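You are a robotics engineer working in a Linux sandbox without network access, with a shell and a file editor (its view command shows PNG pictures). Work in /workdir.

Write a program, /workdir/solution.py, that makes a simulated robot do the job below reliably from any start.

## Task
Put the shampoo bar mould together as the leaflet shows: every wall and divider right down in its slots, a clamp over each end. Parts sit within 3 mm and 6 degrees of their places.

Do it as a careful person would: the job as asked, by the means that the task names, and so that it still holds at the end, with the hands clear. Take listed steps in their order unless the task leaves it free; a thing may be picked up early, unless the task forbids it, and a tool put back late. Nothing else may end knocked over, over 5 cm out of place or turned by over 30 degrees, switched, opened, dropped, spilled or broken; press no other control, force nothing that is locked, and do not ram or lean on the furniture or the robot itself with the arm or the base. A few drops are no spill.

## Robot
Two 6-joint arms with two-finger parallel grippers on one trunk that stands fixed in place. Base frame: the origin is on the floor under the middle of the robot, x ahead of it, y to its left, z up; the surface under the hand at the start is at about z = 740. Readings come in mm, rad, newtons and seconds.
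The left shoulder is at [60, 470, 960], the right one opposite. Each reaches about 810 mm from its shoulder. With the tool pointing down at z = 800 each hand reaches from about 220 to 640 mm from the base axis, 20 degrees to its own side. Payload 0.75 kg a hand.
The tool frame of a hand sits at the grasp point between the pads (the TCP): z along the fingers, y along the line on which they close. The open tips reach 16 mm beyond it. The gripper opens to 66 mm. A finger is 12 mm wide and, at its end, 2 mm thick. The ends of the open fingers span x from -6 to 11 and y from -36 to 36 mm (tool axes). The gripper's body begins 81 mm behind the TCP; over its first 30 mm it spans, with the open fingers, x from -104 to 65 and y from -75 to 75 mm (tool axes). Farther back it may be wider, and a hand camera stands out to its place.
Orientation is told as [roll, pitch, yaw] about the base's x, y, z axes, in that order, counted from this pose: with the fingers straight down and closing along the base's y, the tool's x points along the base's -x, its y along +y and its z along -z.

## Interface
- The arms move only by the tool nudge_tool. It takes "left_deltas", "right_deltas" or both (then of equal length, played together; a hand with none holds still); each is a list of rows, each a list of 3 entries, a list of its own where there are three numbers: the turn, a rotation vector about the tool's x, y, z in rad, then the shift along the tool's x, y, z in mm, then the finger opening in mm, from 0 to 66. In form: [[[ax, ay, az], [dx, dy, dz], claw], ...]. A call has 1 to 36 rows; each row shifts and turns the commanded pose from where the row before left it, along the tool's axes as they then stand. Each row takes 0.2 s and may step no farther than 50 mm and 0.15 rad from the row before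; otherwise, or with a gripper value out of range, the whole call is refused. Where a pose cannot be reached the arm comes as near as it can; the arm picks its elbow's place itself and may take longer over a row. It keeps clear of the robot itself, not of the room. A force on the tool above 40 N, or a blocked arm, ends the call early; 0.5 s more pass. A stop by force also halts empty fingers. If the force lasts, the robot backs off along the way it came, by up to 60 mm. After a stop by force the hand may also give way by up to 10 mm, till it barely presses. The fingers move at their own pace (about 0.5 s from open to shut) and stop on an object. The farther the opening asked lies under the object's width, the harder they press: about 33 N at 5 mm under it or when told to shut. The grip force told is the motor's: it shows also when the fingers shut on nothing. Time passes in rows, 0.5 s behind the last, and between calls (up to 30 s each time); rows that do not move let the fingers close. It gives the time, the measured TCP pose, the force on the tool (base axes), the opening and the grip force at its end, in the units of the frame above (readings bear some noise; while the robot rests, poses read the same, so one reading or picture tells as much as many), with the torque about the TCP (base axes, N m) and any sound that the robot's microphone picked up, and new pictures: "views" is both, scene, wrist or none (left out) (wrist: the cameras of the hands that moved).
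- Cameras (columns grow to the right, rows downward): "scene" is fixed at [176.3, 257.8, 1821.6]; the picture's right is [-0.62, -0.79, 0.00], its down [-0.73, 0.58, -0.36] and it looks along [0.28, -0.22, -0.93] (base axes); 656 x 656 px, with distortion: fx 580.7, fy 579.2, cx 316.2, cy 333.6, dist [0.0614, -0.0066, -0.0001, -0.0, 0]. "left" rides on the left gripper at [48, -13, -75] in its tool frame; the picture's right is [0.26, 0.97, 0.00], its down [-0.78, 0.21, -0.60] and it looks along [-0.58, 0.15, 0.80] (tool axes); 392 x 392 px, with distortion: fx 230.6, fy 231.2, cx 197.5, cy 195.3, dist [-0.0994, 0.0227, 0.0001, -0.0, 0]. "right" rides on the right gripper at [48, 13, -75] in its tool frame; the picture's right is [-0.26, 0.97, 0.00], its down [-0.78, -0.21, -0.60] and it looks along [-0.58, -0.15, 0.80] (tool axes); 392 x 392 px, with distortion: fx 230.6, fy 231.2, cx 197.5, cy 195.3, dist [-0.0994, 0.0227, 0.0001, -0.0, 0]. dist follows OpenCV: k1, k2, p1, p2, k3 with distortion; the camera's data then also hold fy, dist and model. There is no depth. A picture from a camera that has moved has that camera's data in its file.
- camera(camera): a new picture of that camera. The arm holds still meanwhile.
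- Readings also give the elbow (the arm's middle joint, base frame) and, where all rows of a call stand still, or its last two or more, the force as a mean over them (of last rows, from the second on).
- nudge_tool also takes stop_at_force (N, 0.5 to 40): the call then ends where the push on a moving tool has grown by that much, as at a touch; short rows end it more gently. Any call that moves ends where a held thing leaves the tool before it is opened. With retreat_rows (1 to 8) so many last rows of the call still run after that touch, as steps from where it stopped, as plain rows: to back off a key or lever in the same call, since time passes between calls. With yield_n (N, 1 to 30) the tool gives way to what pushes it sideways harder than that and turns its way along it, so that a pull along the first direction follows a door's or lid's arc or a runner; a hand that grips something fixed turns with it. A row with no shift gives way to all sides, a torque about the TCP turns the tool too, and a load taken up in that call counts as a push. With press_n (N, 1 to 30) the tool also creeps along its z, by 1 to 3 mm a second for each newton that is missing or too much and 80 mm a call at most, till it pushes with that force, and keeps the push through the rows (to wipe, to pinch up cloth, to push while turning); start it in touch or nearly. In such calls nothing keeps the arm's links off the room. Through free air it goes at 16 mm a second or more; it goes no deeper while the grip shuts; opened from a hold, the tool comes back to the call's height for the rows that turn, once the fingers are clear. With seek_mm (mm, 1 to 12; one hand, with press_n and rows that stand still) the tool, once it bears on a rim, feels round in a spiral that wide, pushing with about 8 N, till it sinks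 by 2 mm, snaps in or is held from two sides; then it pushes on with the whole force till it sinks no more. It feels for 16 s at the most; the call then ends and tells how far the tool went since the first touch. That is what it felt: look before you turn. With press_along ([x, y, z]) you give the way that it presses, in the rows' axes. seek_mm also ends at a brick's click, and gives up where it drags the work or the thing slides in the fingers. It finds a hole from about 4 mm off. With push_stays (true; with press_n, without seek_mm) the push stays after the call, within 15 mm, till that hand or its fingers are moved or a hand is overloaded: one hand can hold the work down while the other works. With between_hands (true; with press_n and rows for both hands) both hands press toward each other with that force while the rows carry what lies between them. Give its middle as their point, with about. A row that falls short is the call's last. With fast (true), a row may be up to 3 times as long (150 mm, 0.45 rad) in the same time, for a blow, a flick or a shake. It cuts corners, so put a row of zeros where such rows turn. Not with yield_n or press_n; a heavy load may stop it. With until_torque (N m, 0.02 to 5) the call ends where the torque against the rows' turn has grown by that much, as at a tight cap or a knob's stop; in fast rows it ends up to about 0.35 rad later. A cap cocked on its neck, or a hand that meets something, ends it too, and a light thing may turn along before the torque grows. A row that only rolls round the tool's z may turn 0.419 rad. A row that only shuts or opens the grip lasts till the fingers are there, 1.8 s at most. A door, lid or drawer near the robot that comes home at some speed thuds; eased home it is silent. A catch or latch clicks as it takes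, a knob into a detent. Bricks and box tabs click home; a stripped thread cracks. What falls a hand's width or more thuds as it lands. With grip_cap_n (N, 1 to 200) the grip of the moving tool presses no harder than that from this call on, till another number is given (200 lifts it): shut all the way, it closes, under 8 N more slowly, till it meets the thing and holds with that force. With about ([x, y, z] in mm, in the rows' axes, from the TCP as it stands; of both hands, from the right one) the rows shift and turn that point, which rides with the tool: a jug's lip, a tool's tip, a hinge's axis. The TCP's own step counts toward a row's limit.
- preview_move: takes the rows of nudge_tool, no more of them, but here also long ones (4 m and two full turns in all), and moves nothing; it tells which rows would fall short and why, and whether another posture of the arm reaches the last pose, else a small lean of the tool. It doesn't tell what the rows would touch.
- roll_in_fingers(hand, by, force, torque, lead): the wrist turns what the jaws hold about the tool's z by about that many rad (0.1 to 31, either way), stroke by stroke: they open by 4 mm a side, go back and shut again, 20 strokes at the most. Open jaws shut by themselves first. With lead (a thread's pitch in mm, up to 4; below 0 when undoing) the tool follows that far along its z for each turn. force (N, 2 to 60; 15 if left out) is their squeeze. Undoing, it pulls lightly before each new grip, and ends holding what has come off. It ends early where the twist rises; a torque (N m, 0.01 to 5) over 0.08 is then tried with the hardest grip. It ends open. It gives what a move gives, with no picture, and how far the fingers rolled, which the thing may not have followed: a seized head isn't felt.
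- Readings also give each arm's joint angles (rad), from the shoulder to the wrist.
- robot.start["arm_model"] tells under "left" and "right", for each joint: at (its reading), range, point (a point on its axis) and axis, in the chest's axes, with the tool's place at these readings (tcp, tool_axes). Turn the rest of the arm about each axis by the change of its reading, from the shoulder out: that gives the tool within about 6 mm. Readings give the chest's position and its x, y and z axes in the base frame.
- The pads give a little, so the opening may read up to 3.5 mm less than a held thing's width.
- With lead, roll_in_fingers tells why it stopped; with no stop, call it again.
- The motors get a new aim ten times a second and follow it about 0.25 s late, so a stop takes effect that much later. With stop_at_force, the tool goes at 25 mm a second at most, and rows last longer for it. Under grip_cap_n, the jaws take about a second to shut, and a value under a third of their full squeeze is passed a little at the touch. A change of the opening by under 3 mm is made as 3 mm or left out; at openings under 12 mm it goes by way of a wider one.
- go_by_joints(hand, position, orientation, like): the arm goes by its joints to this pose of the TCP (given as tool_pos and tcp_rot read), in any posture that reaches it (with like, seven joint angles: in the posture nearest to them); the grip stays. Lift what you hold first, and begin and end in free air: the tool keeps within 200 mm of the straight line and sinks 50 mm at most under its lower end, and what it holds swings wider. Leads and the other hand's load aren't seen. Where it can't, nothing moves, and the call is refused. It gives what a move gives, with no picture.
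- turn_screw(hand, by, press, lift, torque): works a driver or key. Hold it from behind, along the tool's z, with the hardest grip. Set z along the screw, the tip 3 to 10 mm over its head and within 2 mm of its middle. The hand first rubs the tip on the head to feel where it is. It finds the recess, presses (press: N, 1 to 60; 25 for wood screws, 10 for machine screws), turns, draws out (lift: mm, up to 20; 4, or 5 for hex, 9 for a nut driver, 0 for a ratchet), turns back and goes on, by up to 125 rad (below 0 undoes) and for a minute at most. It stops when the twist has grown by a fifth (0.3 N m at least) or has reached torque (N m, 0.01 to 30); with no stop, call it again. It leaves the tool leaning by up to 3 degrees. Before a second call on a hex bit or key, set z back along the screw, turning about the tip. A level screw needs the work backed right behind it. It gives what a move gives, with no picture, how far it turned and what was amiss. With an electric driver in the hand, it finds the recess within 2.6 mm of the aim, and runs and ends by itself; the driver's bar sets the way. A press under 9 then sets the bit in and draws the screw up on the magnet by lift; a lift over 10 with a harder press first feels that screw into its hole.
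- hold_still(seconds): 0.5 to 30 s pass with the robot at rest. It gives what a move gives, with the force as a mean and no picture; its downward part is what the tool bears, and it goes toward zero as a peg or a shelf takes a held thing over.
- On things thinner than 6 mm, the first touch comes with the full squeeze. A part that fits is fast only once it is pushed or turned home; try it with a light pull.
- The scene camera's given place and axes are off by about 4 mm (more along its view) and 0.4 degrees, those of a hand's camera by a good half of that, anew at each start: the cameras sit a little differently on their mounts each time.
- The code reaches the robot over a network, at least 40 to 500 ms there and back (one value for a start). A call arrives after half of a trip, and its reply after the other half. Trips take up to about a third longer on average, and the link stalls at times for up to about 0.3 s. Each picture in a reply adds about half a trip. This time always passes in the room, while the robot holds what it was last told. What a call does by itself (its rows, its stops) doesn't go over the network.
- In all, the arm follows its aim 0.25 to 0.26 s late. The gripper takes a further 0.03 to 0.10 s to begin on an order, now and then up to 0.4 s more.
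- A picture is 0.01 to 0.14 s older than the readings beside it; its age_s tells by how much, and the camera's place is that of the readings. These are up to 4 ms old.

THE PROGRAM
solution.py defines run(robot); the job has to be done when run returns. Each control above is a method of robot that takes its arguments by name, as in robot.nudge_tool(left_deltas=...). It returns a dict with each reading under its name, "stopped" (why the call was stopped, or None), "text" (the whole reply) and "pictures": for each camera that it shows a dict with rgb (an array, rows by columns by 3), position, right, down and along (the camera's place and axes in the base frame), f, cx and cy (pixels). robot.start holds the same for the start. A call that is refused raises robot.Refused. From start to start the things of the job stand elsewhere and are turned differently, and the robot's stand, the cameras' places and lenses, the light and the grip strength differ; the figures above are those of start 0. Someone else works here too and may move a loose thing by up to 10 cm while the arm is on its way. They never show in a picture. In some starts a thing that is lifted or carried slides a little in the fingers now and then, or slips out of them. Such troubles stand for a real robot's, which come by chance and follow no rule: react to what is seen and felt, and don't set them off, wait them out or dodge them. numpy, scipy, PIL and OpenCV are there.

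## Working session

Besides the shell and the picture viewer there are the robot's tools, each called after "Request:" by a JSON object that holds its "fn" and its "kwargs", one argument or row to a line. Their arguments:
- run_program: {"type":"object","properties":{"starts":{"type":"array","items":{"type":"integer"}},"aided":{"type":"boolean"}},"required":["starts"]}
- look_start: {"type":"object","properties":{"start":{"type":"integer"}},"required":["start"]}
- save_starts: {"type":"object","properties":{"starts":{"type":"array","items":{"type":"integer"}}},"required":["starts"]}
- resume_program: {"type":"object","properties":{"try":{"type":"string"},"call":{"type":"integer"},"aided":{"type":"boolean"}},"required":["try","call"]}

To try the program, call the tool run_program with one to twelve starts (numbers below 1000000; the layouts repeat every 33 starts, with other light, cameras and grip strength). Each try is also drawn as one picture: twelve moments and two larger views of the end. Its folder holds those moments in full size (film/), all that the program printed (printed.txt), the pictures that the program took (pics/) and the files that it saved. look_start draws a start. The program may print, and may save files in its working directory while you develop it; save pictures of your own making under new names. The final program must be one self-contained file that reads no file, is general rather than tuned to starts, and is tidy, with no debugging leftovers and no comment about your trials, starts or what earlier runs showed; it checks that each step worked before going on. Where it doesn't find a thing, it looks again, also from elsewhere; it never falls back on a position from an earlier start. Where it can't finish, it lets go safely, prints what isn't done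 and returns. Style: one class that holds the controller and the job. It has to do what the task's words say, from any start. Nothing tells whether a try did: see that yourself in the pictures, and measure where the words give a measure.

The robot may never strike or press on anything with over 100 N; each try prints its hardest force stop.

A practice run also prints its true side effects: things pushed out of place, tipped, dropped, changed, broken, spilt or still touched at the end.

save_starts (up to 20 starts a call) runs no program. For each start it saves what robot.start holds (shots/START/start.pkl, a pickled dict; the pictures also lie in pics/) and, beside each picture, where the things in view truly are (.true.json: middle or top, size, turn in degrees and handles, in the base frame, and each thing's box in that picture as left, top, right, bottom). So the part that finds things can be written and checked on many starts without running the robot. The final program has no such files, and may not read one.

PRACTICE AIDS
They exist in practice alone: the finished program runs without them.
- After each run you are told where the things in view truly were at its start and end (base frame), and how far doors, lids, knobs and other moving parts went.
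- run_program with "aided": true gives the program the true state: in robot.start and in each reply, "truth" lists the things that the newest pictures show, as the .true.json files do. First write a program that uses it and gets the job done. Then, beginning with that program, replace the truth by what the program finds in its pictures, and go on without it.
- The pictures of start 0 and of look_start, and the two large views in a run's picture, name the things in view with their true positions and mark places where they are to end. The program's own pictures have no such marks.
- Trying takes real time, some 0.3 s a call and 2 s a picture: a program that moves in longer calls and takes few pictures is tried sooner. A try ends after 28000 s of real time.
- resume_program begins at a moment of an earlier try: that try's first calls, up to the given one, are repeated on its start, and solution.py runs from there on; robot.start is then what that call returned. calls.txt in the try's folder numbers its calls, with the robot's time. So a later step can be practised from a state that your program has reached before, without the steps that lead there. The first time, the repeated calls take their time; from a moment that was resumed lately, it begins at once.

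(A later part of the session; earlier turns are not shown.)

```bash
        part.parent, part.local, arm.held = arm.tool, inv(plan.grip @ twist(held * [1, 0, 1, 0, 1, 0])), part
        self.glide(hand, self.within_reach(hand, shifted(self.pose(hand), (0, 0, 32))), step=6, free=False)
        return plan

    def entry(self, part, plan, rise):
        """The part's pose with its first corner rise mm above the slots, on the slanted way into them."""
        kind, seat = part.kind, world(self.base) @ plan.seat
        lead = kind.leads[0] - rise * (kind.leads[1] - kind.leads[0]) / STAGGER
        corner = (plan.near_end * kind.length / 2, 0, -kind.height / 2)
        return seat @ frame((plan.near_end * lead, 0, kind.depth + rise)) @ turned(corner, (0, plan.near_end * STAGGER / kind.length, 0))

    def insert(self, hand, part, plan):
        kind, other = part.kind, OTHER[hand]
        corners = np.array([(s * kind.length / 2, 0, -kind.height / 2) for s in (-1, 1)])
        self.travel(hand, self.entry(part, plan, 18) @ inv(part.local))
        self.look([other, hand], part, slip=2)
        self.settle(hand, self.entry(part, plan, 8) @ inv(part.local), within=1.2, tries=2)
        self.look([other, hand], part, slip=0.3)
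        way = (self.entry(part, plan, -STAGGER) - self.entry(part, plan, 4))[:3, 3]
        self.settle(hand, self.entry(part, plan, 4) @ inv(part.local), way / 10, apply(part.local, corners))
        self.note('entry', hand, part, plan)
        self.slide(hand, way, (0, 0, -3.5))
        self.note('entered', hand, part, plan)
        seat = world(self.base) @ plan.seat
        upright = shifted(seat, (0, 0, max(0, kind.depth - 20)))
        self.glide(hand, upright @ inv(part.local), shifted(seat, (0, 0, -7)) @ inv(part.local), step=4, free=False)
        self.note('down', hand, part, plan)
        self.slide(hand, (0, 0, 6))
        self.look([other, hand], part, slip=1)
        self.note('seen', hand, part, plan)
        self.set_claw(hand, kind.thick + 14)
        attach(part, self.base)
        part.local, self.arms[hand].held = plan.seat, None
        self.glide(hand, shifted(self.pose(hand), (0, 0, 35)), free=False)

    def note(self, *_):
        pass

    def fit_part(self, hand, part, seats):
        plan = self.plan(hand, part, seats)
        goal = world(self.base) @ plan.seat
        watch = self.watch_pose(OTHER[hand], goal[:3, 3], [shifted(goal @ plan.grip, (0, 0, z)) for z in (0, 45, 90)])
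        self.arms[OTHER[hand]].claw = 66.0
        if pose_distance(watch, self.pose(OTHER[hand])) > 25:
            self.travel(OTHER[hand], watch)
        self.insert(hand, part, self.pick(hand, part, seats))

    def build(self):
        for hand in HANDS:
            self.park(hand)
        self.survey()
        self.draw_base_near()
        for hand, kind, seats in STEPS:
            waiting = [p for p in self.parts if p.kind is kind and p.parent is not self.base and p.hand == hand]
            later = [s for h, k, s in STEPS if k is kind and h == hand and s is not seats]
            def cost(p):
                plans = [self.plan(hand, p, seats)]
                if len(waiting) == 2:
                    plans.append(self.plan(hand, waiting[p is waiting[0]], later[-1]))
                return sum(99 if plan is None else plan.cost for plan in plans)
            self.fit_part(hand, min(waiting, key=cost), seats)
        for hand in HANDS:
            self.park(hand)


def run(robot):
    MouldBuilder(robot).build()
E
cat >> src/b_arm.py <<'E'

def strain(q):
    """A cost for postures near the limits, where the arm is hard to steer finely."""
    room = joint_room(q)
    return 100.0 - room if room < 0.03 else 4 * max(0, 0.25 - room) + 2 * max(0, 0.8 - q[2]) + 2 * max(0, 0.55 - q[4])


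def hold(tips, lean):
    """The tool's pose with its fingertips at a point, closing along y and leaning toward -x, where its camera is."""
    return frame(tips, (0, -lean, 0)) @ frame(r=FINGERS_DOWN) @ frame((0, 0, -FINGER_TIP))

E
sed -i "s/^SIDE = {'left': 1, 'right': -1}/SIDE = {'left': 1, 'right': -1}\nOTHER = {'left': 'right', 'right': 'left'}/; s/^TRAVEL_Z = 905.0/TRAVEL_Z = 905.0\n# Balls (x, y, z, radius) that enclose a hand and its cameras.\nHAND_BALLS = np.array([(0, 0, -5, 38), (0, 0, -50, 55), (-70, 0, -100, 42), (40, 0, -95, 35), (0, 45, -95, 35),\n                       (0, -45, -95, 35), (0, 0, -150, 55), (0, 0, -200, 45)], float)/" src/b_arm.py
python - <<'E'
s=open('/workdir/src/c_parts.py').read()
s=s.replace('''

def gripper(opening)''','''# The leaflet's steps: the hand, the kind of part, and the poses on the base of which it is to take one.
STEPS = ([('left', SIDE_WALL, [flat(0, s * SIDES_AT, 43, np.pi * (s > 0))]) for s in (1, -1)]
         + [('right', END_WALL, [flat(s * ENDS_AT, 0, 49, s * np.pi / 2)]) for s in (1, -1)]
         + [('left', LONG_DIVIDER, [flat(0, 0, 49, yaw) for yaw in (0, np.pi)])]
         + [('right', SHORT_DIVIDER, [flat(x, 0, 55, s * np.pi / 2) for s in (1, -1)]) for x in DIVIDERS_AT[::-1]]
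         + [(hand, CLAMP, [flat(-SIDE[hand] * ENDS_AT, 0, 70, s * np.pi / 2) for s in (1, -1)]) for hand in HANDS[::-1]])
# A part enters tilted, with one corner this much lower than the other, since the slots have no lead-in along it.
STAGGER = 7.0


def gripper(opening)''')
open('/workdir/src/c_parts.py','w').write(s)
E
cat > src/z_dev.py <<'E'

# ======== dev only
import time, pickle, traceback
np.set_printoptions(precision=1, suppress=True, linewidth=200)
def F(v, n=1): return '[' + ' '.join('%.*f' % (n, x) for x in np.ravel(v)) + ']'
NAMES = {id(SIDE_WALL): 'side', id(END_WALL): 'end', id(LONG_DIVIDER): 'long', id(SHORT_DIVIDER): 'short', id(CLAMP): 'clamp'}
def name_of(b):
    return NAMES[id(b.kind)] if hasattr(b, 'kind') else 'base' if b.shape is BASE else 'board' if b.shape is PARTS_BOARD else 'tool'
def draw(view, bodies, text='', sc=1.5):
    im = cv2.resize(view.picture['rgb'][..., ::-1], None, fx=sc, fy=sc, interpolation=cv2.INTER_CUBIC)
    e = visible_edges(view, bodies)
    if len(e.X) > 2:
        o, s = match_edges(view, e, 3)
        for u, h in zip((e.uv + .5) * sc - .5, ((np.abs(o) < 1.3) & (s > .15)).any(1)):
            im[int(round(u[1])), int(round(u[0]))] = (0, 255, 0) if h else (0, 0, 255)
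    cv2.putText(im, text, (4, 14), 0, 0.45, (0, 255, 255), 1)
    return im

class Dev(MouldBuilder):
    shot = 0
    def survey(self):
        self.picture('scene')
        truth = {}
        for t in self.reading['truth']:
            truth.setdefault(t['name'], []).append(t)
        t = truth['mould base'][0]
        self.base = body(BASE, flat(*t['centre'][:2], TABLE_Z, np.radians(t['yaw'])))
        for t in truth['parts board']:
            hand = 'left' if t['centre'][1] > 0 else 'right'
            self.boards[hand] = b = body(PARTS_BOARD, flat(*t['centre'][:2], TABLE_Z, np.radians(t['yaw'])))
            self.parts += [body(k.shape, flat(x, y, 9 + k.height / 2), b, kind=k, hand=hand) for k, x, y in HOLDERS[hand]]
        for t in truth['mould clamp']:
            self.parts.append(body(CLAMP.shape, flat(*t['centre'], np.radians(t['yaw'])), None, kind=CLAMP, hand='left' if t['centre'][1] > 0 else 'right'))
    def send(self, hand, commands):
        ok = super().send(hand, commands)
        if not ok: print('  !! stop', hand, self.reading['stopped'], [l for l in self.reading['text'].split('\n') if 'reach' in l or 'stop' in l.lower()], F(self.pose(hand)[:3, 3]))
        return ok
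    def look(self, hands, focus, **k):
        t = time.process_time()
        before = {h: self.pose(h) for h in hands}
        views, near = super().look(hands, focus, **k)
        self.shot += 1
        for h, v in zip(hands, views):
            a = self.arms[h]
            cv2.imwrite('fit_%03d_%s.png' % (self.shot, h), draw(v, near + self.tools(), '%d %s %s' % (self.shot, h, name_of(focus))))
            print('  look %d %s shift %s turn %s jump %s %s' % (self.shot, h, F(a.shift), F(np.degrees(rotvec(a.turn))), F((self.pose(h) - before[h])[:3, 3]), F(np.degrees(rotvec(self.pose(h)[:3, :3] @ before[h][:3, :3].T)))))
        print('     ', ' '.join('%s %d/%d' % (name_of(b), b.hits, b.seen) for b in near if b.seen), '%.1fs' % (time.process_time() - t))
        return views, near
    def note(self, tag, hand, part, plan):
        k = part.kind; rel = inv(world(self.base) @ plan.seat) @ world(part)
        c = np.array([(s * plan.near_end * k.length / 2, 0, -k.height / 2) for s in (1, -1)])
        d = (apply(rel, c) - c) * [plan.near_end, 1, 1]
        print('  %-8s near %s far %s roll %.1f F %s w %.1f slip %s' % (tag, F(d[0]), F(d[1]), np.degrees(rotvec(rel[:3, :3])[0]), F(self.reading[hand + '_contact_force']), self.reading[hand + '_width'], F(untwist(plan.grip @ part.local) * [1, 1, 1, 57, 57, 57])))
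    def pick(self, hand, part, seats):
        print('== pick', hand, name_of(part), F(world(part)[:3, 3]), 't', self.reading['time_s'])
        plan = super().pick(hand, part, seats)
        print('  plan cost %.2f tilt %.0f lean %.0f tips %s q %s w %.1f' % (plan.cost, np.degrees(plan.tilt), np.degrees(np.arcsin(plan.grip[2, 0])), F(apply(plan.grip, (0, 0, 16))), F(self.joints(hand, world(self.base) @ plan.seat @ plan.grip), 2), self.reading[hand + '_width']))
        return plan
    def drag(self, hand, thing, route):
        print('== drag', F(world(thing)[:2, 3]), '%.0f' % np.degrees(yaw_of(world(thing))), '->', F(route[-1][:2, 3]), '%.0f' % np.degrees(yaw_of(route[-1])), 'room', F([self.room_round_base(T) for T in route], 0), 'w', self.reading[hand + '_width'])
        super().drag(hand, thing, route)
        print('   now', F(world(thing)[:2, 3]), '%.0f' % np.degrees(yaw_of(world(thing))))

def run(robot):
    Dev(robot).build()
E
cat > build.py <<'E'
import sys,glob
files=sorted(glob.glob('/workdir/src/[a-y]_*.py'))
s=''.join(open(f).read() for f in files)
open('/workdir/core.py','w').write(s+open('/workdir/src/z_dev.py').read())
open('/workdir/solution.py','w').write(s if 'final' in sys.argv else s+open('/workdir/src/z_dev.py').read())
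E
python build.py; python -c "import core"
```

```text
(no output)
```

```bash
cd /workdir && ls && wc -l src/*.py && cat src/a_geom.py src/b_arm.py
```

```text
an1.py
an2.py
an3.py
an4.py
build.py
core.py
dev.py
kin.py
lib0.py
mont.py
pics
runs
shots
solution.py
src
start0
t1.py
t2.py
t3.py
tab.py
v
vis.py
   71 src/a_geom.py
   77 src/b_arm.py
  102 src/c_parts.py
  185 src/d_vis.py
  181 src/e_motion.py
  221 src/f_job.py
   65 src/z_dev.py
  902 total
"""Puts the shampoo bar mould together.

Lengths are in mm and angles in rad. Poses are 4 x 4 matrices. The things on the bench are box models whose
edges are fitted to the pictures; the arms are steered in joint space, where their play can be allowed for.
"""
import itertools
from types import SimpleNamespace as NS

import cv2
import numpy as np
from scipy.spatial.transform import Rotation


# ---------------------------------------------------------------- poses

def rot(v):
    return cv2.Rodrigues(np.asarray(v, float))[0]


def rotvec(R):
    return Rotation.from_matrix(R).as_rotvec()


def frame(p=(0, 0, 0), r=(0, 0, 0)):
    """The pose at the place p, turned by the matrix or rotation vector r."""
    T, r = np.eye(4), np.asarray(r, float)
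    T[:3, :3] = r if r.ndim == 2 else rot(r)
    T[:3, 3] = p
    return T


def flat(x, y, z, yaw=0.0):
    return frame((x, y, z), (0, 0, yaw))


def yaw_of(T):
    return np.arctan2(T[1, 0], T[0, 0])


def wrap(angle, period=2 * np.pi):
    return (angle + period / 2) % period - period / 2


def inv(T):
    return frame(-T[:3, :3].T @ T[:3, 3], T[:3, :3].T)


def apply(T, points):
    return np.asarray(points, float) @ T[:3, :3].T + T[:3, 3]


def twist(d):
    return frame(d[:3], d[3:])


def untwist(T):
    return np.r_[T[:3, 3], rotvec(T[:3, :3])]


def blend(A, B, share):
    return A @ twist(share * untwist(inv(A) @ B))


def shifted(T, shift):
    return frame(T[:3, 3] + shift, T[:3, :3])


def turned(point, turn):
    """The motion that turns about a point."""
    return frame(point, turn) @ frame(-np.asarray(point, float))


# ---------------------------------------------------------------- arms

HANDS = ('left', 'right')
SIDE = {'left': 1, 'right': -1}
OTHER = {'left': 'right', 'right': 'left'}
UPPER_ARM, FOREARM, HAND = np.array([59.55, 0, 300]), 300.0, 199.7
JOINT_RANGE = np.array([[-3.0, -1.75, 0.23, -1.5, 0.2, -3.0], [3.0, 1.215, 3.0, 1.5, 2.17, 3.0]])
COMMAND_RANGE = np.array([[-3.04, -1.8, 0.205, -3.0, 0.1, -3.04], [3.04, 1.2205, 3.1, 3.0, 2.19, 3.04]])
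JOINT_PLAY = np.array([2.8, 15, 7.5, 2.5, 2.5, 3]) * 1e-3
FINGERS_DOWN = np.diag([-1.0, 1, -1])
FINGER_TIP = 16.0
TRAVEL_Z = 905.0
# Balls (x, y, z, radius) that enclose a hand and its cameras.
HAND_BALLS = np.array([(0, 0, -5, 38), (0, 0, -50, 55), (-70, 0, -100, 42), (40, 0, -95, 35), (0, 45, -95, 35),
                       (0, -45, -95, 35), (0, 0, -150, 55), (0, 0, -200, 45)], float)


def shoulder(hand):
    return np.array([60, 470 * SIDE[hand], 960.0])


def forward(hand, q):
    s = -SIDE[hand]
    waist, forearm = rot((0, 0, s * q[0])), rot((0, q[1] + q[2], 0))
    wrist = shoulder(hand) + waist @ (rot((0, q[1], 0)) @ UPPER_ARM + FOREARM * forearm[:, 2])
    R = waist @ forearm @ rot((0, 0, s * q[3])) @ rot((0, q[4], 0)) @ rot((0, 0, s * q[5]))
    return frame(wrist + HAND * R[:, 2], R)


def wrist_of(T):
    return T[:3, 3] - HAND * T[:3, 2]


def inverse(hand, T):
    """The joint angles for a tool pose, elbow up; beyond its reach the arm points that way."""
    s, upper = -SIDE[hand], np.linalg.norm(UPPER_ARM)
    x, y, z = wrist_of(T) - shoulder(hand)
    bend = np.arccos(np.clip((x * x + y * y + z * z - upper ** 2 - FOREARM ** 2) / (2 * upper * FOREARM), -1, 1))
    pitch = np.arctan2(np.hypot(x, y), z) - np.arctan2(FOREARM * np.sin(bend), upper + FOREARM * np.cos(bend))
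    kink, waist = np.arctan2(UPPER_ARM[0], UPPER_ARM[2]), np.arctan2(y, x)
    W = (rot((0, 0, waist)) @ rot((0, pitch + bend, 0))).T @ T[:3, :3]
    return np.array([s * waist, pitch - kink, bend + kink, s * np.arctan2(W[1, 2], W[0, 2]),
                     np.arccos(np.clip(W[2, 2], -1, 1)), s * np.arctan2(W[2, 1], -W[2, 0])])


def joint_room(q):
    """How far the joints are from their nearest limit."""
    return min((q - JOINT_RANGE[0]).min(), (JOINT_RANGE[1] - q).min())


def joint_rates(hand, q):
    """How the tool shifts and turns with each joint."""
    back = inv(forward(hand, q))
    return np.stack([untwist(back @ forward(hand, q + 1e-4 * e)) / 1e-4 for e in np.eye(6)], 1)


def usual_sag(q):
    """By how much the command differs from the reading of joints that bear the arm's weight."""
    return np.array([0, -0.028 * np.sin(q[1] + 0.2), -0.008, 0, 0, 0])


def pose_distance(A, B):
    d = untwist(inv(A) @ B)
    return np.linalg.norm(d[:3]) + 100 * np.linalg.norm(d[3:])


def strain(q):
    """A cost for postures near the limits, where the arm is hard to steer finely."""
    room = joint_room(q)
    return 100.0 - room if room < 0.03 else 4 * max(0, 0.25 - room) + 2 * max(0, 0.8 - q[2]) + 2 * max(0, 0.55 - q[4])


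def hold(tips, lean):
    """The tool's pose with its fingertips at a point, closing along y and leaning toward -x, where its camera is."""
    return frame(tips, (0, -lean, 0)) @ frame(r=FINGERS_DOWN) @ frame((0, 0, -FINGER_TIP))
```

```bash
cd /workdir && cat src/c_parts.py src/d_vis.py
```

```text
# ---------------------------------------------------------------- the things

TABLE_Z = 740.0
TABLE, BROWN, TAN, WHITE, BOARD, STEEL, BLACK = range(7)
# Each material's lightness, red against blue, and green against both, as logarithms.
COLOURS = np.array([[0, .03, .04], [-.6, .75, -.04], [-.05, .75, .1], [.15, .03, 0], [-.9, -.08, 0], [0, 0, 0], [-1.5, 0, 0]])
OPPONENT = np.array([[.33, .34, .33], [1, 0, -1], [-.5, 1, -.5]])


def inside(boxes, points):
    return ((points[..., None, :] > boxes[:, 0]) & (points[..., None, :] < boxes[:, 1])).all(-1).any(-1)


def shape(boxes, materials, step=1.5):
    """A union of boxes (x0, x1, y0, y1, z0, z1), with points along its outer edges unless step is None."""
    boxes = np.array(boxes, float).reshape(-1, 3, 2).transpose(0, 2, 1)
    points, along, eye = [np.zeros((0, 3))], [np.zeros((0, 3))], np.eye(3)
    for (lo, hi), a in itertools.product(boxes if step else [], range(3)):
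        b, c = (a + 1) % 3, (a + 2) % 3
        count = max(1, round((hi[a] - lo[a]) / step))
        for u, v in itertools.product((lo[b], hi[b]), (lo[c], hi[c])):
            X = np.outer(lo[a] + (np.arange(count) + .5) / count * (hi[a] - lo[a]) + 1e-3, eye[a]) + u * eye[b] + v * eye[c]
            filled = sum(inside(boxes, X + .1 * (s * eye[b] + t * eye[c])).astype(int) for s in (-1, 1) for t in (-1, 1))
            points.append(X[filled % 2 == 1])
            along.append(np.tile(eye[a], (len(points[-1]), 1)))
    return NS(boxes=boxes, materials=np.broadcast_to(materials, len(boxes)), points=np.vstack(points),
              along=np.vstack(along), step=step)


def lands(length, slots, y, z):
    """The boxes between slots (middle, width) across a plate, which are wider at their upper mouth."""
    boxes = []
    for flare, heights in ((0, (z[0], z[1] - 2.5)), (1.8, (z[1] - 2.5, z[1]))):
        xs = [-length / 2] + [middle + s * (width + flare) / 2 for middle, width in slots for s in (-1, 1)] + [length / 2]
        boxes += [(a, b, *y, *heights) for a, b in zip(xs[::2], xs[1::2])]
    return boxes


def part_kind(size, boxes, materials, depth, leads, offsets, grip=19):
    """A kind of part: how deep it goes in, how far each end leads as it enters, and where it may be gripped."""
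    return NS(length=size[0], thick=size[1], height=size[2], shape=shape(boxes, materials), depth=depth, leads=leads,
              offsets=offsets, grip=grip)


DIVIDERS_AT, ENDS_AT, SIDES_AT = (-60, -20, 20, 60), 105, 56
THIN_SLOTS = [(x, 4.7) for x in DIVIDERS_AT]
# A part's x runs along it and its z is up; the slots of a wall face its +y.
SIDE_WALL = part_kind((240, 12, 62), [(-120, 120, -6, 1, -31, 31)]
                      + lands(240, [(-ENDS_AT, 10.7)] + THIN_SLOTS + [(ENDS_AT, 10.7)], (1, 6), (-31, 31)),
                      TAN, depth=12, leads=(-2.0, 1.2), offsets=(0, 40, -40))
END_WALL = part_kind((108, 10, 50), [(-54, 54, -5, 0, -25, 25)] + lands(108, [(0, 4.7)], (0, 5), (-25, 25)),
                     TAN, depth=50, leads=(-1.2, 1.2), offsets=(0, 14, 26, -14, -26))
LONG_DIVIDER = part_kind((209, 4, 50), [(-104.5, 104.5, -2, 2, -25, -1)] + lands(209, THIN_SLOTS, (-2, 2), (-1, 25)),
                         WHITE, depth=50, leads=(-1.8, 1.0), offsets=(0, 40, -40))
SHORT_DIVIDER = part_kind((109, 4, 62), [(-54.5, 54.5, -2, 2, -5.5, 31), (-54.5, -2.35, -2, 2, -31, -5.5),
                                         (2.35, 54.5, -2, 2, -31, -5.5)],
                          WHITE, depth=50, leads=(-1.5, 1.5), offsets=(16, 26, -16, -26))
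CLAMP = part_kind((134, 14, 46), [(-66, 66, -7, 7, 4, 8), (-66, -63, -7, 7, -23, 4), (63, 66, -7, 7, -23, 4),
                                  (-6, 6, -6, 6, 8, 23)],
                  [STEEL, STEEL, STEEL, BLACK], depth=27, leads=(1.5, -1.2), offsets=(0,), grip=17)

BASE = shape([(-135, 135, -78, 78, 0, 12), (-135, 135, -48.8, 48.8, 12, 24)]
             + [(-135, 135, y, y + 14.8, 12, 24) for y in (-78, 63.2)]
             + [(x, x + 14, y, y + 14.4, 12, 24) for x in (-135, 121) for y in (-63.2, 48.8)], BROWN)
RIM_AT, RIM_WIDTH = 70.2, 15.6
PARTS_BOARD = shape([(-142.5, 142.5, -132.5, 132.5, 0, 9), (-48, 48, -111, -89, 9, 38)], BOARD)
# The holders of a board; its y runs away from the robot.
HOLDERS = {'left': [(SIDE_WALL, 0, -35), (SIDE_WALL, 0, 30), (LONG_DIVIDER, 0, 100)],
           'right': [(END_WALL, x, 100) for x in (-72, 72)] + [(SHORT_DIVIDER, x, y) for y in (-35, 30) for x in (-72, 72)]}
# The leaflet's steps: the hand, the kind of part, and the poses on the base of which it is to take one.
STEPS = ([('left', SIDE_WALL, [flat(0, s * SIDES_AT, 43, np.pi * (s > 0))]) for s in (1, -1)]
         + [('right', END_WALL, [flat(s * ENDS_AT, 0, 49, s * np.pi / 2)]) for s in (1, -1)]
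         + [('left', LONG_DIVIDER, [flat(0, 0, 49, yaw) for yaw in (0, np.pi)])]
         + [('right', SHORT_DIVIDER, [flat(x, 0, 55, s * np.pi / 2) for s in (1, -1)]) for x in DIVIDERS_AT[::-1]]
         + [(hand, CLAMP, [flat(-SIDE[hand] * ENDS_AT, 0, 70, s * np.pi / 2) for s in (1, -1)]) for hand in HANDS[::-1]])
# A part enters tilted, with one corner this much lower than the other, since the slots have no lead-in along it.
STAGGER = 7.0


def gripper(opening):
    """Roughly what a hand hides."""
    fingers = [(-7, 9, *sorted((s * opening / 2, s * (opening / 2 + thick))), z - 27, z)
               for s in (-1, 1) for thick, z in ((10, 16), (25, -11), (36, -38))]
    return shape(fingers + [(-104, 65, -45, 45, -220, -78), (-30, 30, -70, 70, -110, -65)], BLACK, None)


def body(shape_, local, parent=None, **more):
    return NS(shape=shape_, local=local, parent=parent, **more)


def world(b):
    return b.local if b.parent is None else world(b.parent) @ b.local


def attach(b, parent):
    b.local, b.parent = world(b) if parent is None else inv(world(parent)) @ world(b), parent


def rides_on(b, carrier):
    return b is not None and (b is carrier or rides_on(b.parent, carrier))


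# ---------------------------------------------------------------- seeing

FINGER_OPENINGS = (4, 30, 66)
# The two fingers in the left hand's picture at those openings; the right hand's picture is its mirror image.
FINGER_OUTLINES = np.array([
    [[(-9, 400), (-9, 180), (50, 163), (198, 141), (196, 160), (144, 400)],
     [(207, 400), (201, 162), (208, 145), (330, 226), (400, 236), (400, 400)]],
    [[(-9, 400), (-9, 154), (25, 160), (166, 134), (166, 152), (74, 400)],
     [(250, 400), (229, 173), (238, 152), (360, 232), (400, 238), (400, 400)]],
    [[(-9, 400), (-9, 135), (10, 133), (122, 123), (122, 148), (10, 400)],
     [(304, 400), (266, 182), (277, 163), (380, 220), (400, 220), (400, 400)]]], float)


def project(picture, X):
    xy = X[..., :2] / np.maximum(X[..., 2:], 1e-3)
    r2 = np.minimum((xy * xy).sum(-1, keepdims=True), 3.0)
    k1, k2 = picture['dist'][:2]
    return xy * (1 + r2 * (k1 + r2 * k2)) * [picture['f'], picture['fy']] + [picture['cx'], picture['cy']]


def unproject(picture, uv):
    xy = seen = (uv - [picture['cx'], picture['cy']]) / [picture['f'], picture['fy']]
    k1, k2 = picture['dist'][:2]
    for _ in range(8):
        r2 = (xy * xy).sum(-1, keepdims=True)
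        xy = seen / (1 + r2 * (k1 + r2 * k2))
    return np.concatenate([xy, np.ones_like(xy[..., :1])], -1)


def camera_pose(picture):
    U, _, V = np.linalg.svd(np.array([picture['right'], picture['down'], picture['along']], float).T)
    return frame(picture['position'], U @ V)


def make_view(picture, camera, hand=None, opening=0.0):
    """A picture with its camera's body and with a mask over the hand's own fingers."""
    mask = np.zeros(picture['rgb'].shape[:2], np.uint8)
    if hand:
        outlines = np.tensordot([np.interp(opening, FINGER_OPENINGS, e) for e in np.eye(3)], FINGER_OUTLINES, 1)
        if hand == 'right':
            outlines[..., 0] = 2 * picture['cx'] - outlines[..., 0]
        for outline in outlines:
            cv2.fillPoly(mask, [outline.round().astype(np.int32)], 1)
        mask = cv2.dilate(mask, np.ones((9, 9), np.uint8))
    return NS(picture=picture, camera=camera, image=picture['rgb'].astype(np.float32), mask=mask.astype(np.float32))


def sample(image, uv):
    grid = uv.reshape(len(uv), -1, 2).astype(np.float32)
    values = cv2.remap(image, grid[..., 0], grid[..., 1], cv2.INTER_LINEAR, borderMode=cv2.BORDER_REPLICATE)
    return values.reshape(uv.shape[:-1] + image.shape[2:])


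def cast(origin, rays, bodies):
    """What each ray meets first: how far along it, the material, the face's normal and the body's index."""
    far = np.where(rays[:, 2] < -1e-6, (TABLE_Z - 6 - origin[2]) / np.minimum(rays[:, 2], -1e-6), 1e6)
    material, normal, owner = np.full(len(rays), TABLE), np.tile([0., 0, 1], (len(rays), 1)), np.full(len(rays), -1)
    for i, b in enumerate(bodies):
        T = world(b)
        boxes, d = b.shape.boxes - apply(inv(T), origin), rays @ T[:3, :3]
        rate = 1 / np.where(np.abs(d) < 1e-9, 1e-9, d)
        t1, t2 = boxes[:, 0].min(0) * rate, boxes[:, 1].max(0) * rate
        k = np.flatnonzero(np.maximum(np.minimum(t1, t2).max(1), 0) < np.maximum(t1, t2).min(1))
        t1, t2 = boxes[:, 0] * rate[k, None], boxes[:, 1] * rate[k, None]
        entry = np.minimum(t1, t2)
        near = entry.max(2)
        near[(near > np.maximum(t1, t2).min(2)) | (near < 0)] = np.inf
        n = np.flatnonzero(near.min(1) < far[k])
        k, box = k[n], near[n].argmin(1)
        axis = entry[n, box].argmax(1)
        far[k], material[k], owner[k] = near[n, box], b.shape.materials[box], i
        normal[k] = -T[:3, :3].T[axis] * np.sign(d[k, axis])[:, None]
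    return far, material, normal, owner


def visible_edges(view, bodies, spacing=3.0):
    """Points on the model edges that a view should show, with the change of colour to expect across each."""
    picture, camera = view.picture, world(view.camera)
    to_camera, eye, size = inv(camera), camera[:3, 3], np.array(view.mask.shape[::-1])
    X, along, owner = [], [], []
    for i, b in enumerate(bodies):
        T = world(b)
        P, A = apply(T, b.shape.points), b.shape.along @ T[:3, :3].T
        C = apply(to_camera, P)
        uv = project(picture, C)
        keep = (C[:, 2] > 15) & (np.hypot(C[:, 0], C[:, 1]) < 1.6 * C[:, 2]) & (uv > 4).all(1) & (uv < size - 5).all(1)
        pixels = np.linalg.norm(project(picture, apply(to_camera, P + A * (b.shape.step or 0))) - uv, axis=1)
        k = np.flatnonzero(keep & (np.arange(len(P)) * .618034 % 1 < pixels / spacing))
        k = k[view.mask[tuple(uv[k].round().astype(int).T[::-1])] == 0]
        X.append(P[k])
        along.append(A[k])
        owner.append(np.full(len(k), i))
    X, along, owner = np.vstack(X), np.vstack(along), np.concatenate(owner)
    k = cast(eye, X - eye, bodies)[0] > 1 - 1.0 / np.linalg.norm(X - eye, axis=1)
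    X, along, owner = X[k], along[k], owner[k]
    C = apply(to_camera, X)
    uv = project(picture, C)
    tangent = project(picture, apply(to_camera, X + .5 * along)) - uv
    across = tangent[:, ::-1] * [1, -1] / (np.linalg.norm(tangent, axis=1, keepdims=True) + 1e-9)
    (far1, m1, n1, o1), (far2, m2, n2, o2) = [cast(eye, unproject(picture, uv + s * across) @ camera[:3, :3].T, bodies)
                                              for s in (-1.2, 1.2)]
    k = ((m1 != m2) | (np.abs((n1 * n2).sum(1)) < .9)) & (np.minimum(far1, far2) > .93 * C[:, 2]) & ((o1 == owner) | (o2 == owner))
    change = COLOURS[m2] - COLOURS[m1]
    change[:, 0] += .3 * (np.abs(n2[:, 2]) - np.abs(n1[:, 2]))
    return NS(X=X[k], owner=owner[k], uv=uv[k], across=across[k], change=change[k], same=(m1 == m2)[k],
              shiny=((m1 == STEEL) | (m2 == STEEL))[k])


def match_edges(view, edges, reach):
    """The likeliest picture edges within reach pixels across each model edge: their offsets and scores."""
    s = np.arange(-reach - 2, reach + 2.1, .5)
    tangent = edges.across[:, ::-1] * [1, -1]
    grid = (edges.uv[:, None, None] + s[:, None, None] * edges.across[:, None, None]
            + np.array([[-1.3], [0], [1.3]]) * tangent[:, None, None])
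    rgb = sample(view.image, grid).mean(2)
    colour = np.log(rgb + 8) @ OPPONENT.T
    step, expected = colour[:, 8:] - colour[:, :-8], edges.change
    step = .5 * step + .5 * (colour[:, 6:-2] - colour[:, 2:-6])
    light, hue = step[..., 0], np.linalg.norm(expected[:, 1:], axis=1, keepdims=True)
    by_hue = np.einsum('nsk,nk->ns', step[..., 1:], expected[:, 1:]) / np.maximum(hue, .1)
    sure = np.clip(np.abs(expected[:, :1]) / .5, 0, 1) * np.where(edges.shiny, .3, 1)[:, None]
    by_light = np.abs(light) * np.where(light * expected[:, :1] > 0, 1, 1 - sure)
    neutral = np.exp(-(step[..., 1] / (.25 + .5 * np.abs(light))) ** 2) * np.where(edges.same, .6, 1)[:, None]
    score = np.where(hue > .4, np.tanh(np.maximum(by_hue, 0) / .3), np.tanh(by_light / .25) * neutral)
    slope = np.linalg.norm(rgb[:, 5:-3] - rgb[:, 3:-5], axis=2)
    a, b, c = slope[:, :-2], slope[:, 1:-1], slope[:, 2:]
    peak = (b > a) & (b >= c) & (b > 4) & (sample(view.mask, grid[:, 5:-5, 1]) < .5)
    score = score[:, 1:-1] * peak
    offset = s[5:-5] + .25 * (a - c) / np.minimum(a - 2 * b + c, -1e-6) * peak
    best = np.argsort(-score, 1)[:, :3 + reach // 6]
    return np.take_along_axis(offset, best, 1), np.take_along_axis(score, best, 1)


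def edge_rates(view, edges, bodies, movers):
    """How far each edge point moves in the picture for a small twist of each mover."""
    to_camera = inv(world(view.camera))
    G = np.stack([((project(view.picture, apply(to_camera, edges.X + .1 * d)) - edges.uv) * edges.across).sum(1) / .1
                  for d in np.eye(3)], 1)
    rates = []
    for mover in movers:
        T = world(mover)
        sign = np.array([rides_on(b, mover) for b in bodies], float)[edges.owner] - rides_on(view.camera, mover)
        rates.append(sign[:, None] * np.hstack([G @ T[:3, :3], np.cross(edges.X - T[:3, 3], G) @ T[:3, :3]]))
    return np.hstack(rates)


def fit(views, bodies, free, reaches=(14, 6, 3), starts=24):
    """Moves the free bodies, each given with six standard deviations, until the model edges lie on the pictures'.

    Each body is left with the number of its edge points that are in view (seen) and that were found (hits).
    """
    movers = [b for b, _ in free]
    sigma = np.concatenate([np.asarray(s, float) for _, s in free])
    use, origins = np.flatnonzero(sigma), [b.local for b in movers]
    x, rng = np.zeros(len(sigma)), np.random.default_rng(0)
    for b in bodies:
        b.seen = b.hits = 0
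    for reach in reaches:
        found = [(view, edges) for view in views for edges in [visible_edges(view, bodies)] if len(edges.X) > 2]
        if not found:
            return 0.0
        J = (np.vstack([edge_rates(view, edges, bodies, movers) for view, edges in found]) * sigma)[:, use]
        offset, score = map(np.vstack, zip(*[match_edges(view, edges, reach) for view, edges in found]))
        d = np.vstack([np.zeros(len(use)), rng.normal(size=((starts - 1) * (reach > 4), len(use)))])
        d *= np.minimum(1, .5 * reach / (np.sqrt(((d @ J.T) ** 2).mean(1, keepdims=True)) + 1e-9))
        for width in np.geomspace(max(.7, reach / 4), .7, 9):
            miss = offset - (d @ J.T)[..., None]
            w = score * np.exp(-.5 * (miss / width) ** 2)
            total = w.sum(2)
            weight = total / (total + .15) * score.max(1) / max(width, 1.2) ** 2
            pull = (w * miss).sum(2) / (total + 1e-9) * weight
            H = (J.T * weight[:, None]) @ J + np.eye(len(use))
            d = d + np.linalg.solve(H, (pull @ J - x[use] - d)[..., None])[..., 0]
        miss = offset - (d @ J.T)[..., None]
        merit = (score * np.exp(-.5 * miss ** 2)).max(2).sum(1) - ((x[use] + d) ** 2).sum(1)
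        best = merit.argmax()
        x[use] += d[best]
        for b, origin, step in zip(movers, origins, (x * sigma).reshape(-1, 6)):
            b.local = origin @ twist(step)
    hit, owner = ((np.abs(miss[best]) < 1.3) & (score > .15)).any(1), np.concatenate([edges.owner for _, edges in found])
    for i, b in enumerate(bodies):
        b.seen, b.hits = int((owner == i).sum()), int(hit[owner == i].sum())
    return merit[best]
```

```bash
cd /workdir && cat src/e_motion.py
```

```text
# ---------------------------------------------------------------- the controller and the job

class MouldBuilder:
    """Steers both arms and puts the mould together."""

    def __init__(self, robot):
        self.robot = robot
        self.reading = robot.start
        self.arms = {hand: self.new_arm(hand) for hand in HANDS}
        self.base, self.boards, self.parts = None, {}, []

    def new_arm(self, hand):
        read = self.read_pose(hand)
        tool = body(gripper(66), read)
        camera = body(None, inv(read) @ camera_pose(self.reading['pictures'][hand]), tool)
        return NS(tool=tool, camera=camera, held=None, claw=66.0, command=read, command_known=False,
                  lag=np.r_[np.zeros(6), JOINT_PLAY], lag_doubt=np.diag(np.r_[np.full(6, 8e-3), 0.2 * JOINT_PLAY] ** 2),
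                  shift=np.zeros(3), turn=np.eye(3), sightings=[])

    # ------------------------------------------------------------ moving

    def read_pose(self, hand):
        R = Rotation.from_euler('xyz', self.reading[hand + '_tcp_rot']).as_matrix() @ FINGERS_DOWN
        return frame(self.reading[hand + '_tool_pos'], R)

    def pose(self, hand):
        """Where the tool truly is: its reading, put right by what the pictures have shown."""
        arm, T = self.arms[hand], self.read_pose(hand)
        return frame(T[:3, 3] + arm.shift, arm.turn @ T[:3, :3])

    def joints(self, hand, T):
        """The joint readings at which the tool is truly at T."""
        arm = self.arms[hand]
        return inverse(hand, frame(T[:3, 3] - arm.shift, arm.turn.T @ T[:3, :3]))

    def send(self, hand, commands):
        """Plays commanded poses, and tells whether all of them were played."""
        arm, rows = self.arms[hand], []
        for T in commands:
            start, d = arm.command, untwist(inv(arm.command) @ T)
            count = int(max(np.linalg.norm(d[:3]) / 45, np.linalg.norm(d[3:]) / 0.14)) + 1
            for k in range(1, count + 1):
                goal = start @ twist(d * k / count)
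                step = untwist(inv(arm.command) @ goal)
                rows.append([step[3:].tolist(), step[:3].tolist(), float(arm.claw)])
                arm.command = goal
        done = True
        while rows and done:
            self.reading, rows = self.robot.nudge_tool(**{hand + '_deltas': rows[:36]}), rows[36:]
            done = not self.reading['stopped'] and 'out of reach' not in self.reading['text']
        if not done:
            arm.command, arm.command_known = self.read_pose(hand), False
        arm.tool.local = self.pose(hand)
        return done

    def follow(self, hand, path, free=True):
        """Leads the joints through a path of readings. Each is commanded ahead by its sag and by its play."""
        arm = self.arms[hand]
        start = reached = inverse(hand, self.read_pose(hand))
        aim, way, run, commands = inverse(hand, arm.command), np.zeros(6), np.zeros(6), []
        for q in path:
            moves = (np.abs(q - reached) > 7e-4) | ((q - reached) * way > 0)
            run = np.where(moves & ((q - reached) * way <= 0), 0, run) + moves * np.abs(q - reached)
            way = np.where(moves, np.sign(q - reached), way)
            sag = arm.lag[:6] + usual_sag(q)
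            taut = np.where(moves, reached + sag + 0.8 * way * arm.lag[6:], aim)
            if ((taut - aim) * way).max() > 8e-3 and np.abs(q - reached).max() < 0.04:
                commands.append(np.where((taut - aim) * way > 0, taut, aim))
            reached, aim = np.where(moves, q, reached), np.where(moves, q + sag + way * arm.lag[6:], aim)
            commands.append(aim)
        done = self.send(hand, [forward(hand, np.clip(c, *COMMAND_RANGE)) for c in commands])
        if done and free:
            self.learn_lag(hand, start, way * (run > 3e-3))
        return done

    def learn_lag(self, hand, start, way):
        """One Kalman step on the sag and the play of the joints that have just slid in free air."""
        arm, q = self.arms[hand], inverse(hand, self.read_pose(hand))
        lag, moved = inverse(hand, arm.command) - q - usual_sag(q), way != 0
        arm.lag_doubt += np.diag(np.repeat([1, 0.01], 6)) * (3e-4 + 0.006 * np.linalg.norm(q - start)) ** 2
        scatter = np.linalg.pinv(joint_rates(hand, q) / np.repeat([0.35, 2.3e-3], 3)[:, None])
        noise = (scatter @ scatter.T + 7e-4 ** 2 * np.eye(6))[np.ix_(moved, moved)]
        H = np.hstack([np.eye(6), np.diag(way)])[moved]
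        gain = arm.lag_doubt @ H.T @ np.linalg.inv(H @ arm.lag_doubt @ H.T + noise)
        arm.lag += gain @ np.clip(lag[moved] - H @ arm.lag, -0.025, 0.025)
        arm.lag_doubt -= gain @ H @ arm.lag_doubt
        arm.lag[6:] = np.clip(arm.lag[6:], 0.4 * JOINT_PLAY, 2 * JOINT_PLAY)

    def line(self, hand, start, goals, step):
        """The joints along straight lines through true poses, about step mm apart."""
        path = []
        for goal in goals:
            d = untwist(inv(start) @ goal)
            count = int(max(np.linalg.norm(d[:3]), 200 * np.linalg.norm(d[3:])) / step) + 1
            path += [self.joints(hand, self.within_reach(hand, blend(start, goal, k / count))) for k in range(1, count + 1)]
            start = goal
        return path

    def glide(self, hand, *goals, step=8.0, free=True):
        return self.follow(hand, self.line(hand, self.pose(hand), goals, step), free)

    def slide(self, hand, *shifts, step=3.0):
        """Shifts the command without turning it, which the arm follows best."""
        commands = [self.arms[hand].command]
        for shift in shifts:
            count = int(np.linalg.norm(shift) / step) + 1
            commands += [shifted(commands[-1], np.asarray(shift) * k / count) for k in range(1, count + 1)]
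        return self.send(hand, commands[1:])

    def settle(self, hand, goal, heading=(0, 0, -1), points=((0, 0, 0),), within=0.6, tries=4):
        """Brings the given points of the tool over their goals, with the play taken up for a move along heading."""
        q = self.joints(hand, goal)
        run_up = 6e-3 * np.sign(self.joints(hand, shifted(goal, heading)) - q)
        for k in range(tries):
            self.follow(hand, self.line(hand, self.pose(hand), [goal], 8)[:-1] + [q - run_up, q - run_up / 2, q])
            miss = apply(self.pose(hand), points) - apply(goal, points)
            if np.linalg.norm(miss * [1, 1, 0.4], axis=1).max() < within * (1 + 0.2 * k):
                break

    def within_reach(self, hand, T):
        """The pose drawn toward the shoulder as far as the arm needs."""
        toward = (shoulder(hand) - wrist_of(T)) * [1, 1, 0]
        for _ in range(150):
            q = self.joints(hand, T)
            if q[1] < JOINT_RANGE[1, 1] and q[2] > JOINT_RANGE[0, 2]:
                break
            T = shifted(T, toward / np.linalg.norm(toward))
        return T

    def travel(self, hand, goal):
        """Goes up, across above everything, and down to a pose."""
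        arm, start = self.arms[hand], self.pose(hand)
        if arm.sightings:
            _, arm.shift, arm.turn = min(reversed(arm.sightings), key=lambda s: pose_distance(s[0], goal))
        start = self.pose(hand)
        up, over = [self.within_reach(hand, shifted(T, (0, 0, max(0, TRAVEL_Z - T[2, 3])))) for T in (start, goal)]
        turn = wrap(np.arctan2(*over[1::-1, 1]) - np.arctan2(*up[1::-1, 1]))
        ways = [self.swing(hand, up, over, angle) for angle in (turn, turn - 2 * np.pi * np.sign(turn))]
        ways = [way for way in ways if min(map(joint_room, way)) > -0.02 and np.abs(np.diff(way, axis=0)).max() < 0.5]
        ends = self.joints(hand, up), self.joints(hand, over)
        across = ways[0] if ways else list(np.linspace(*ends, int(np.abs(ends[1] - ends[0]).max() / 0.08) + 2))
        done = self.follow(hand, self.line(hand, start, [up], 20) + across)
        if done and not arm.command_known:
            self.go_by_joints(hand, across[-1])
        return done and self.glide(hand, goal, step=15)

    def swing(self, hand, start, goal, angle):
        """The joints for a straight move of the wrist while the hand turns by an angle about the vertical."""
        rest = rotvec(start[:3, :3].T @ rot((0, 0, -angle)) @ goal[:3, :3])
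        span = max(np.linalg.norm(wrist_of(goal) - wrist_of(start)) / 28, abs(angle) / 0.11, np.linalg.norm(rest) / 0.08)
        path = []
        for share in (1 - np.cos(np.linspace(0, np.pi, int(1.3 * span) + 2))) / 2:
            R = rot((0, 0, share * angle)) @ start[:3, :3] @ rot(share * rest)
            wrist = wrist_of(start) * (1 - share) + wrist_of(goal) * share
            path.append(self.joints(hand, frame(wrist + HAND * R[:, 2], R)))
        return path

    def go_by_joints(self, hand, q):
        """Moves by an absolute command, after which the commanded pose is known."""
        arm, T = self.arms[hand], forward(hand, q)
        angles = Rotation.from_matrix(T[:3, :3] @ FINGERS_DOWN).as_euler('xyz')
        try:
            self.reading = self.robot.go_by_joints(hand=hand, position=T[:3, 3].tolist(), orientation=angles.tolist(),
                                                   like=np.insert(q, 2, 0).tolist())
        except self.robot.Refused:
            return
        arm.command_known = not self.reading['stopped']
        arm.command = T if arm.command_known else self.read_pose(hand)
        arm.tool.local = self.pose(hand)

    def set_claw(self, hand, opening):
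        arm = self.arms[hand]
        arm.claw = opening
        self.send(hand, [arm.command] * 2)
        return self.reading[hand + '_width']

    def park(self, hand):
        self.arms[hand].claw = 66.0
        self.travel(hand, flat(130, 170 * SIDE[hand], 970, -SIDE[hand] * 1.3) @ frame(r=FINGERS_DOWN))
```

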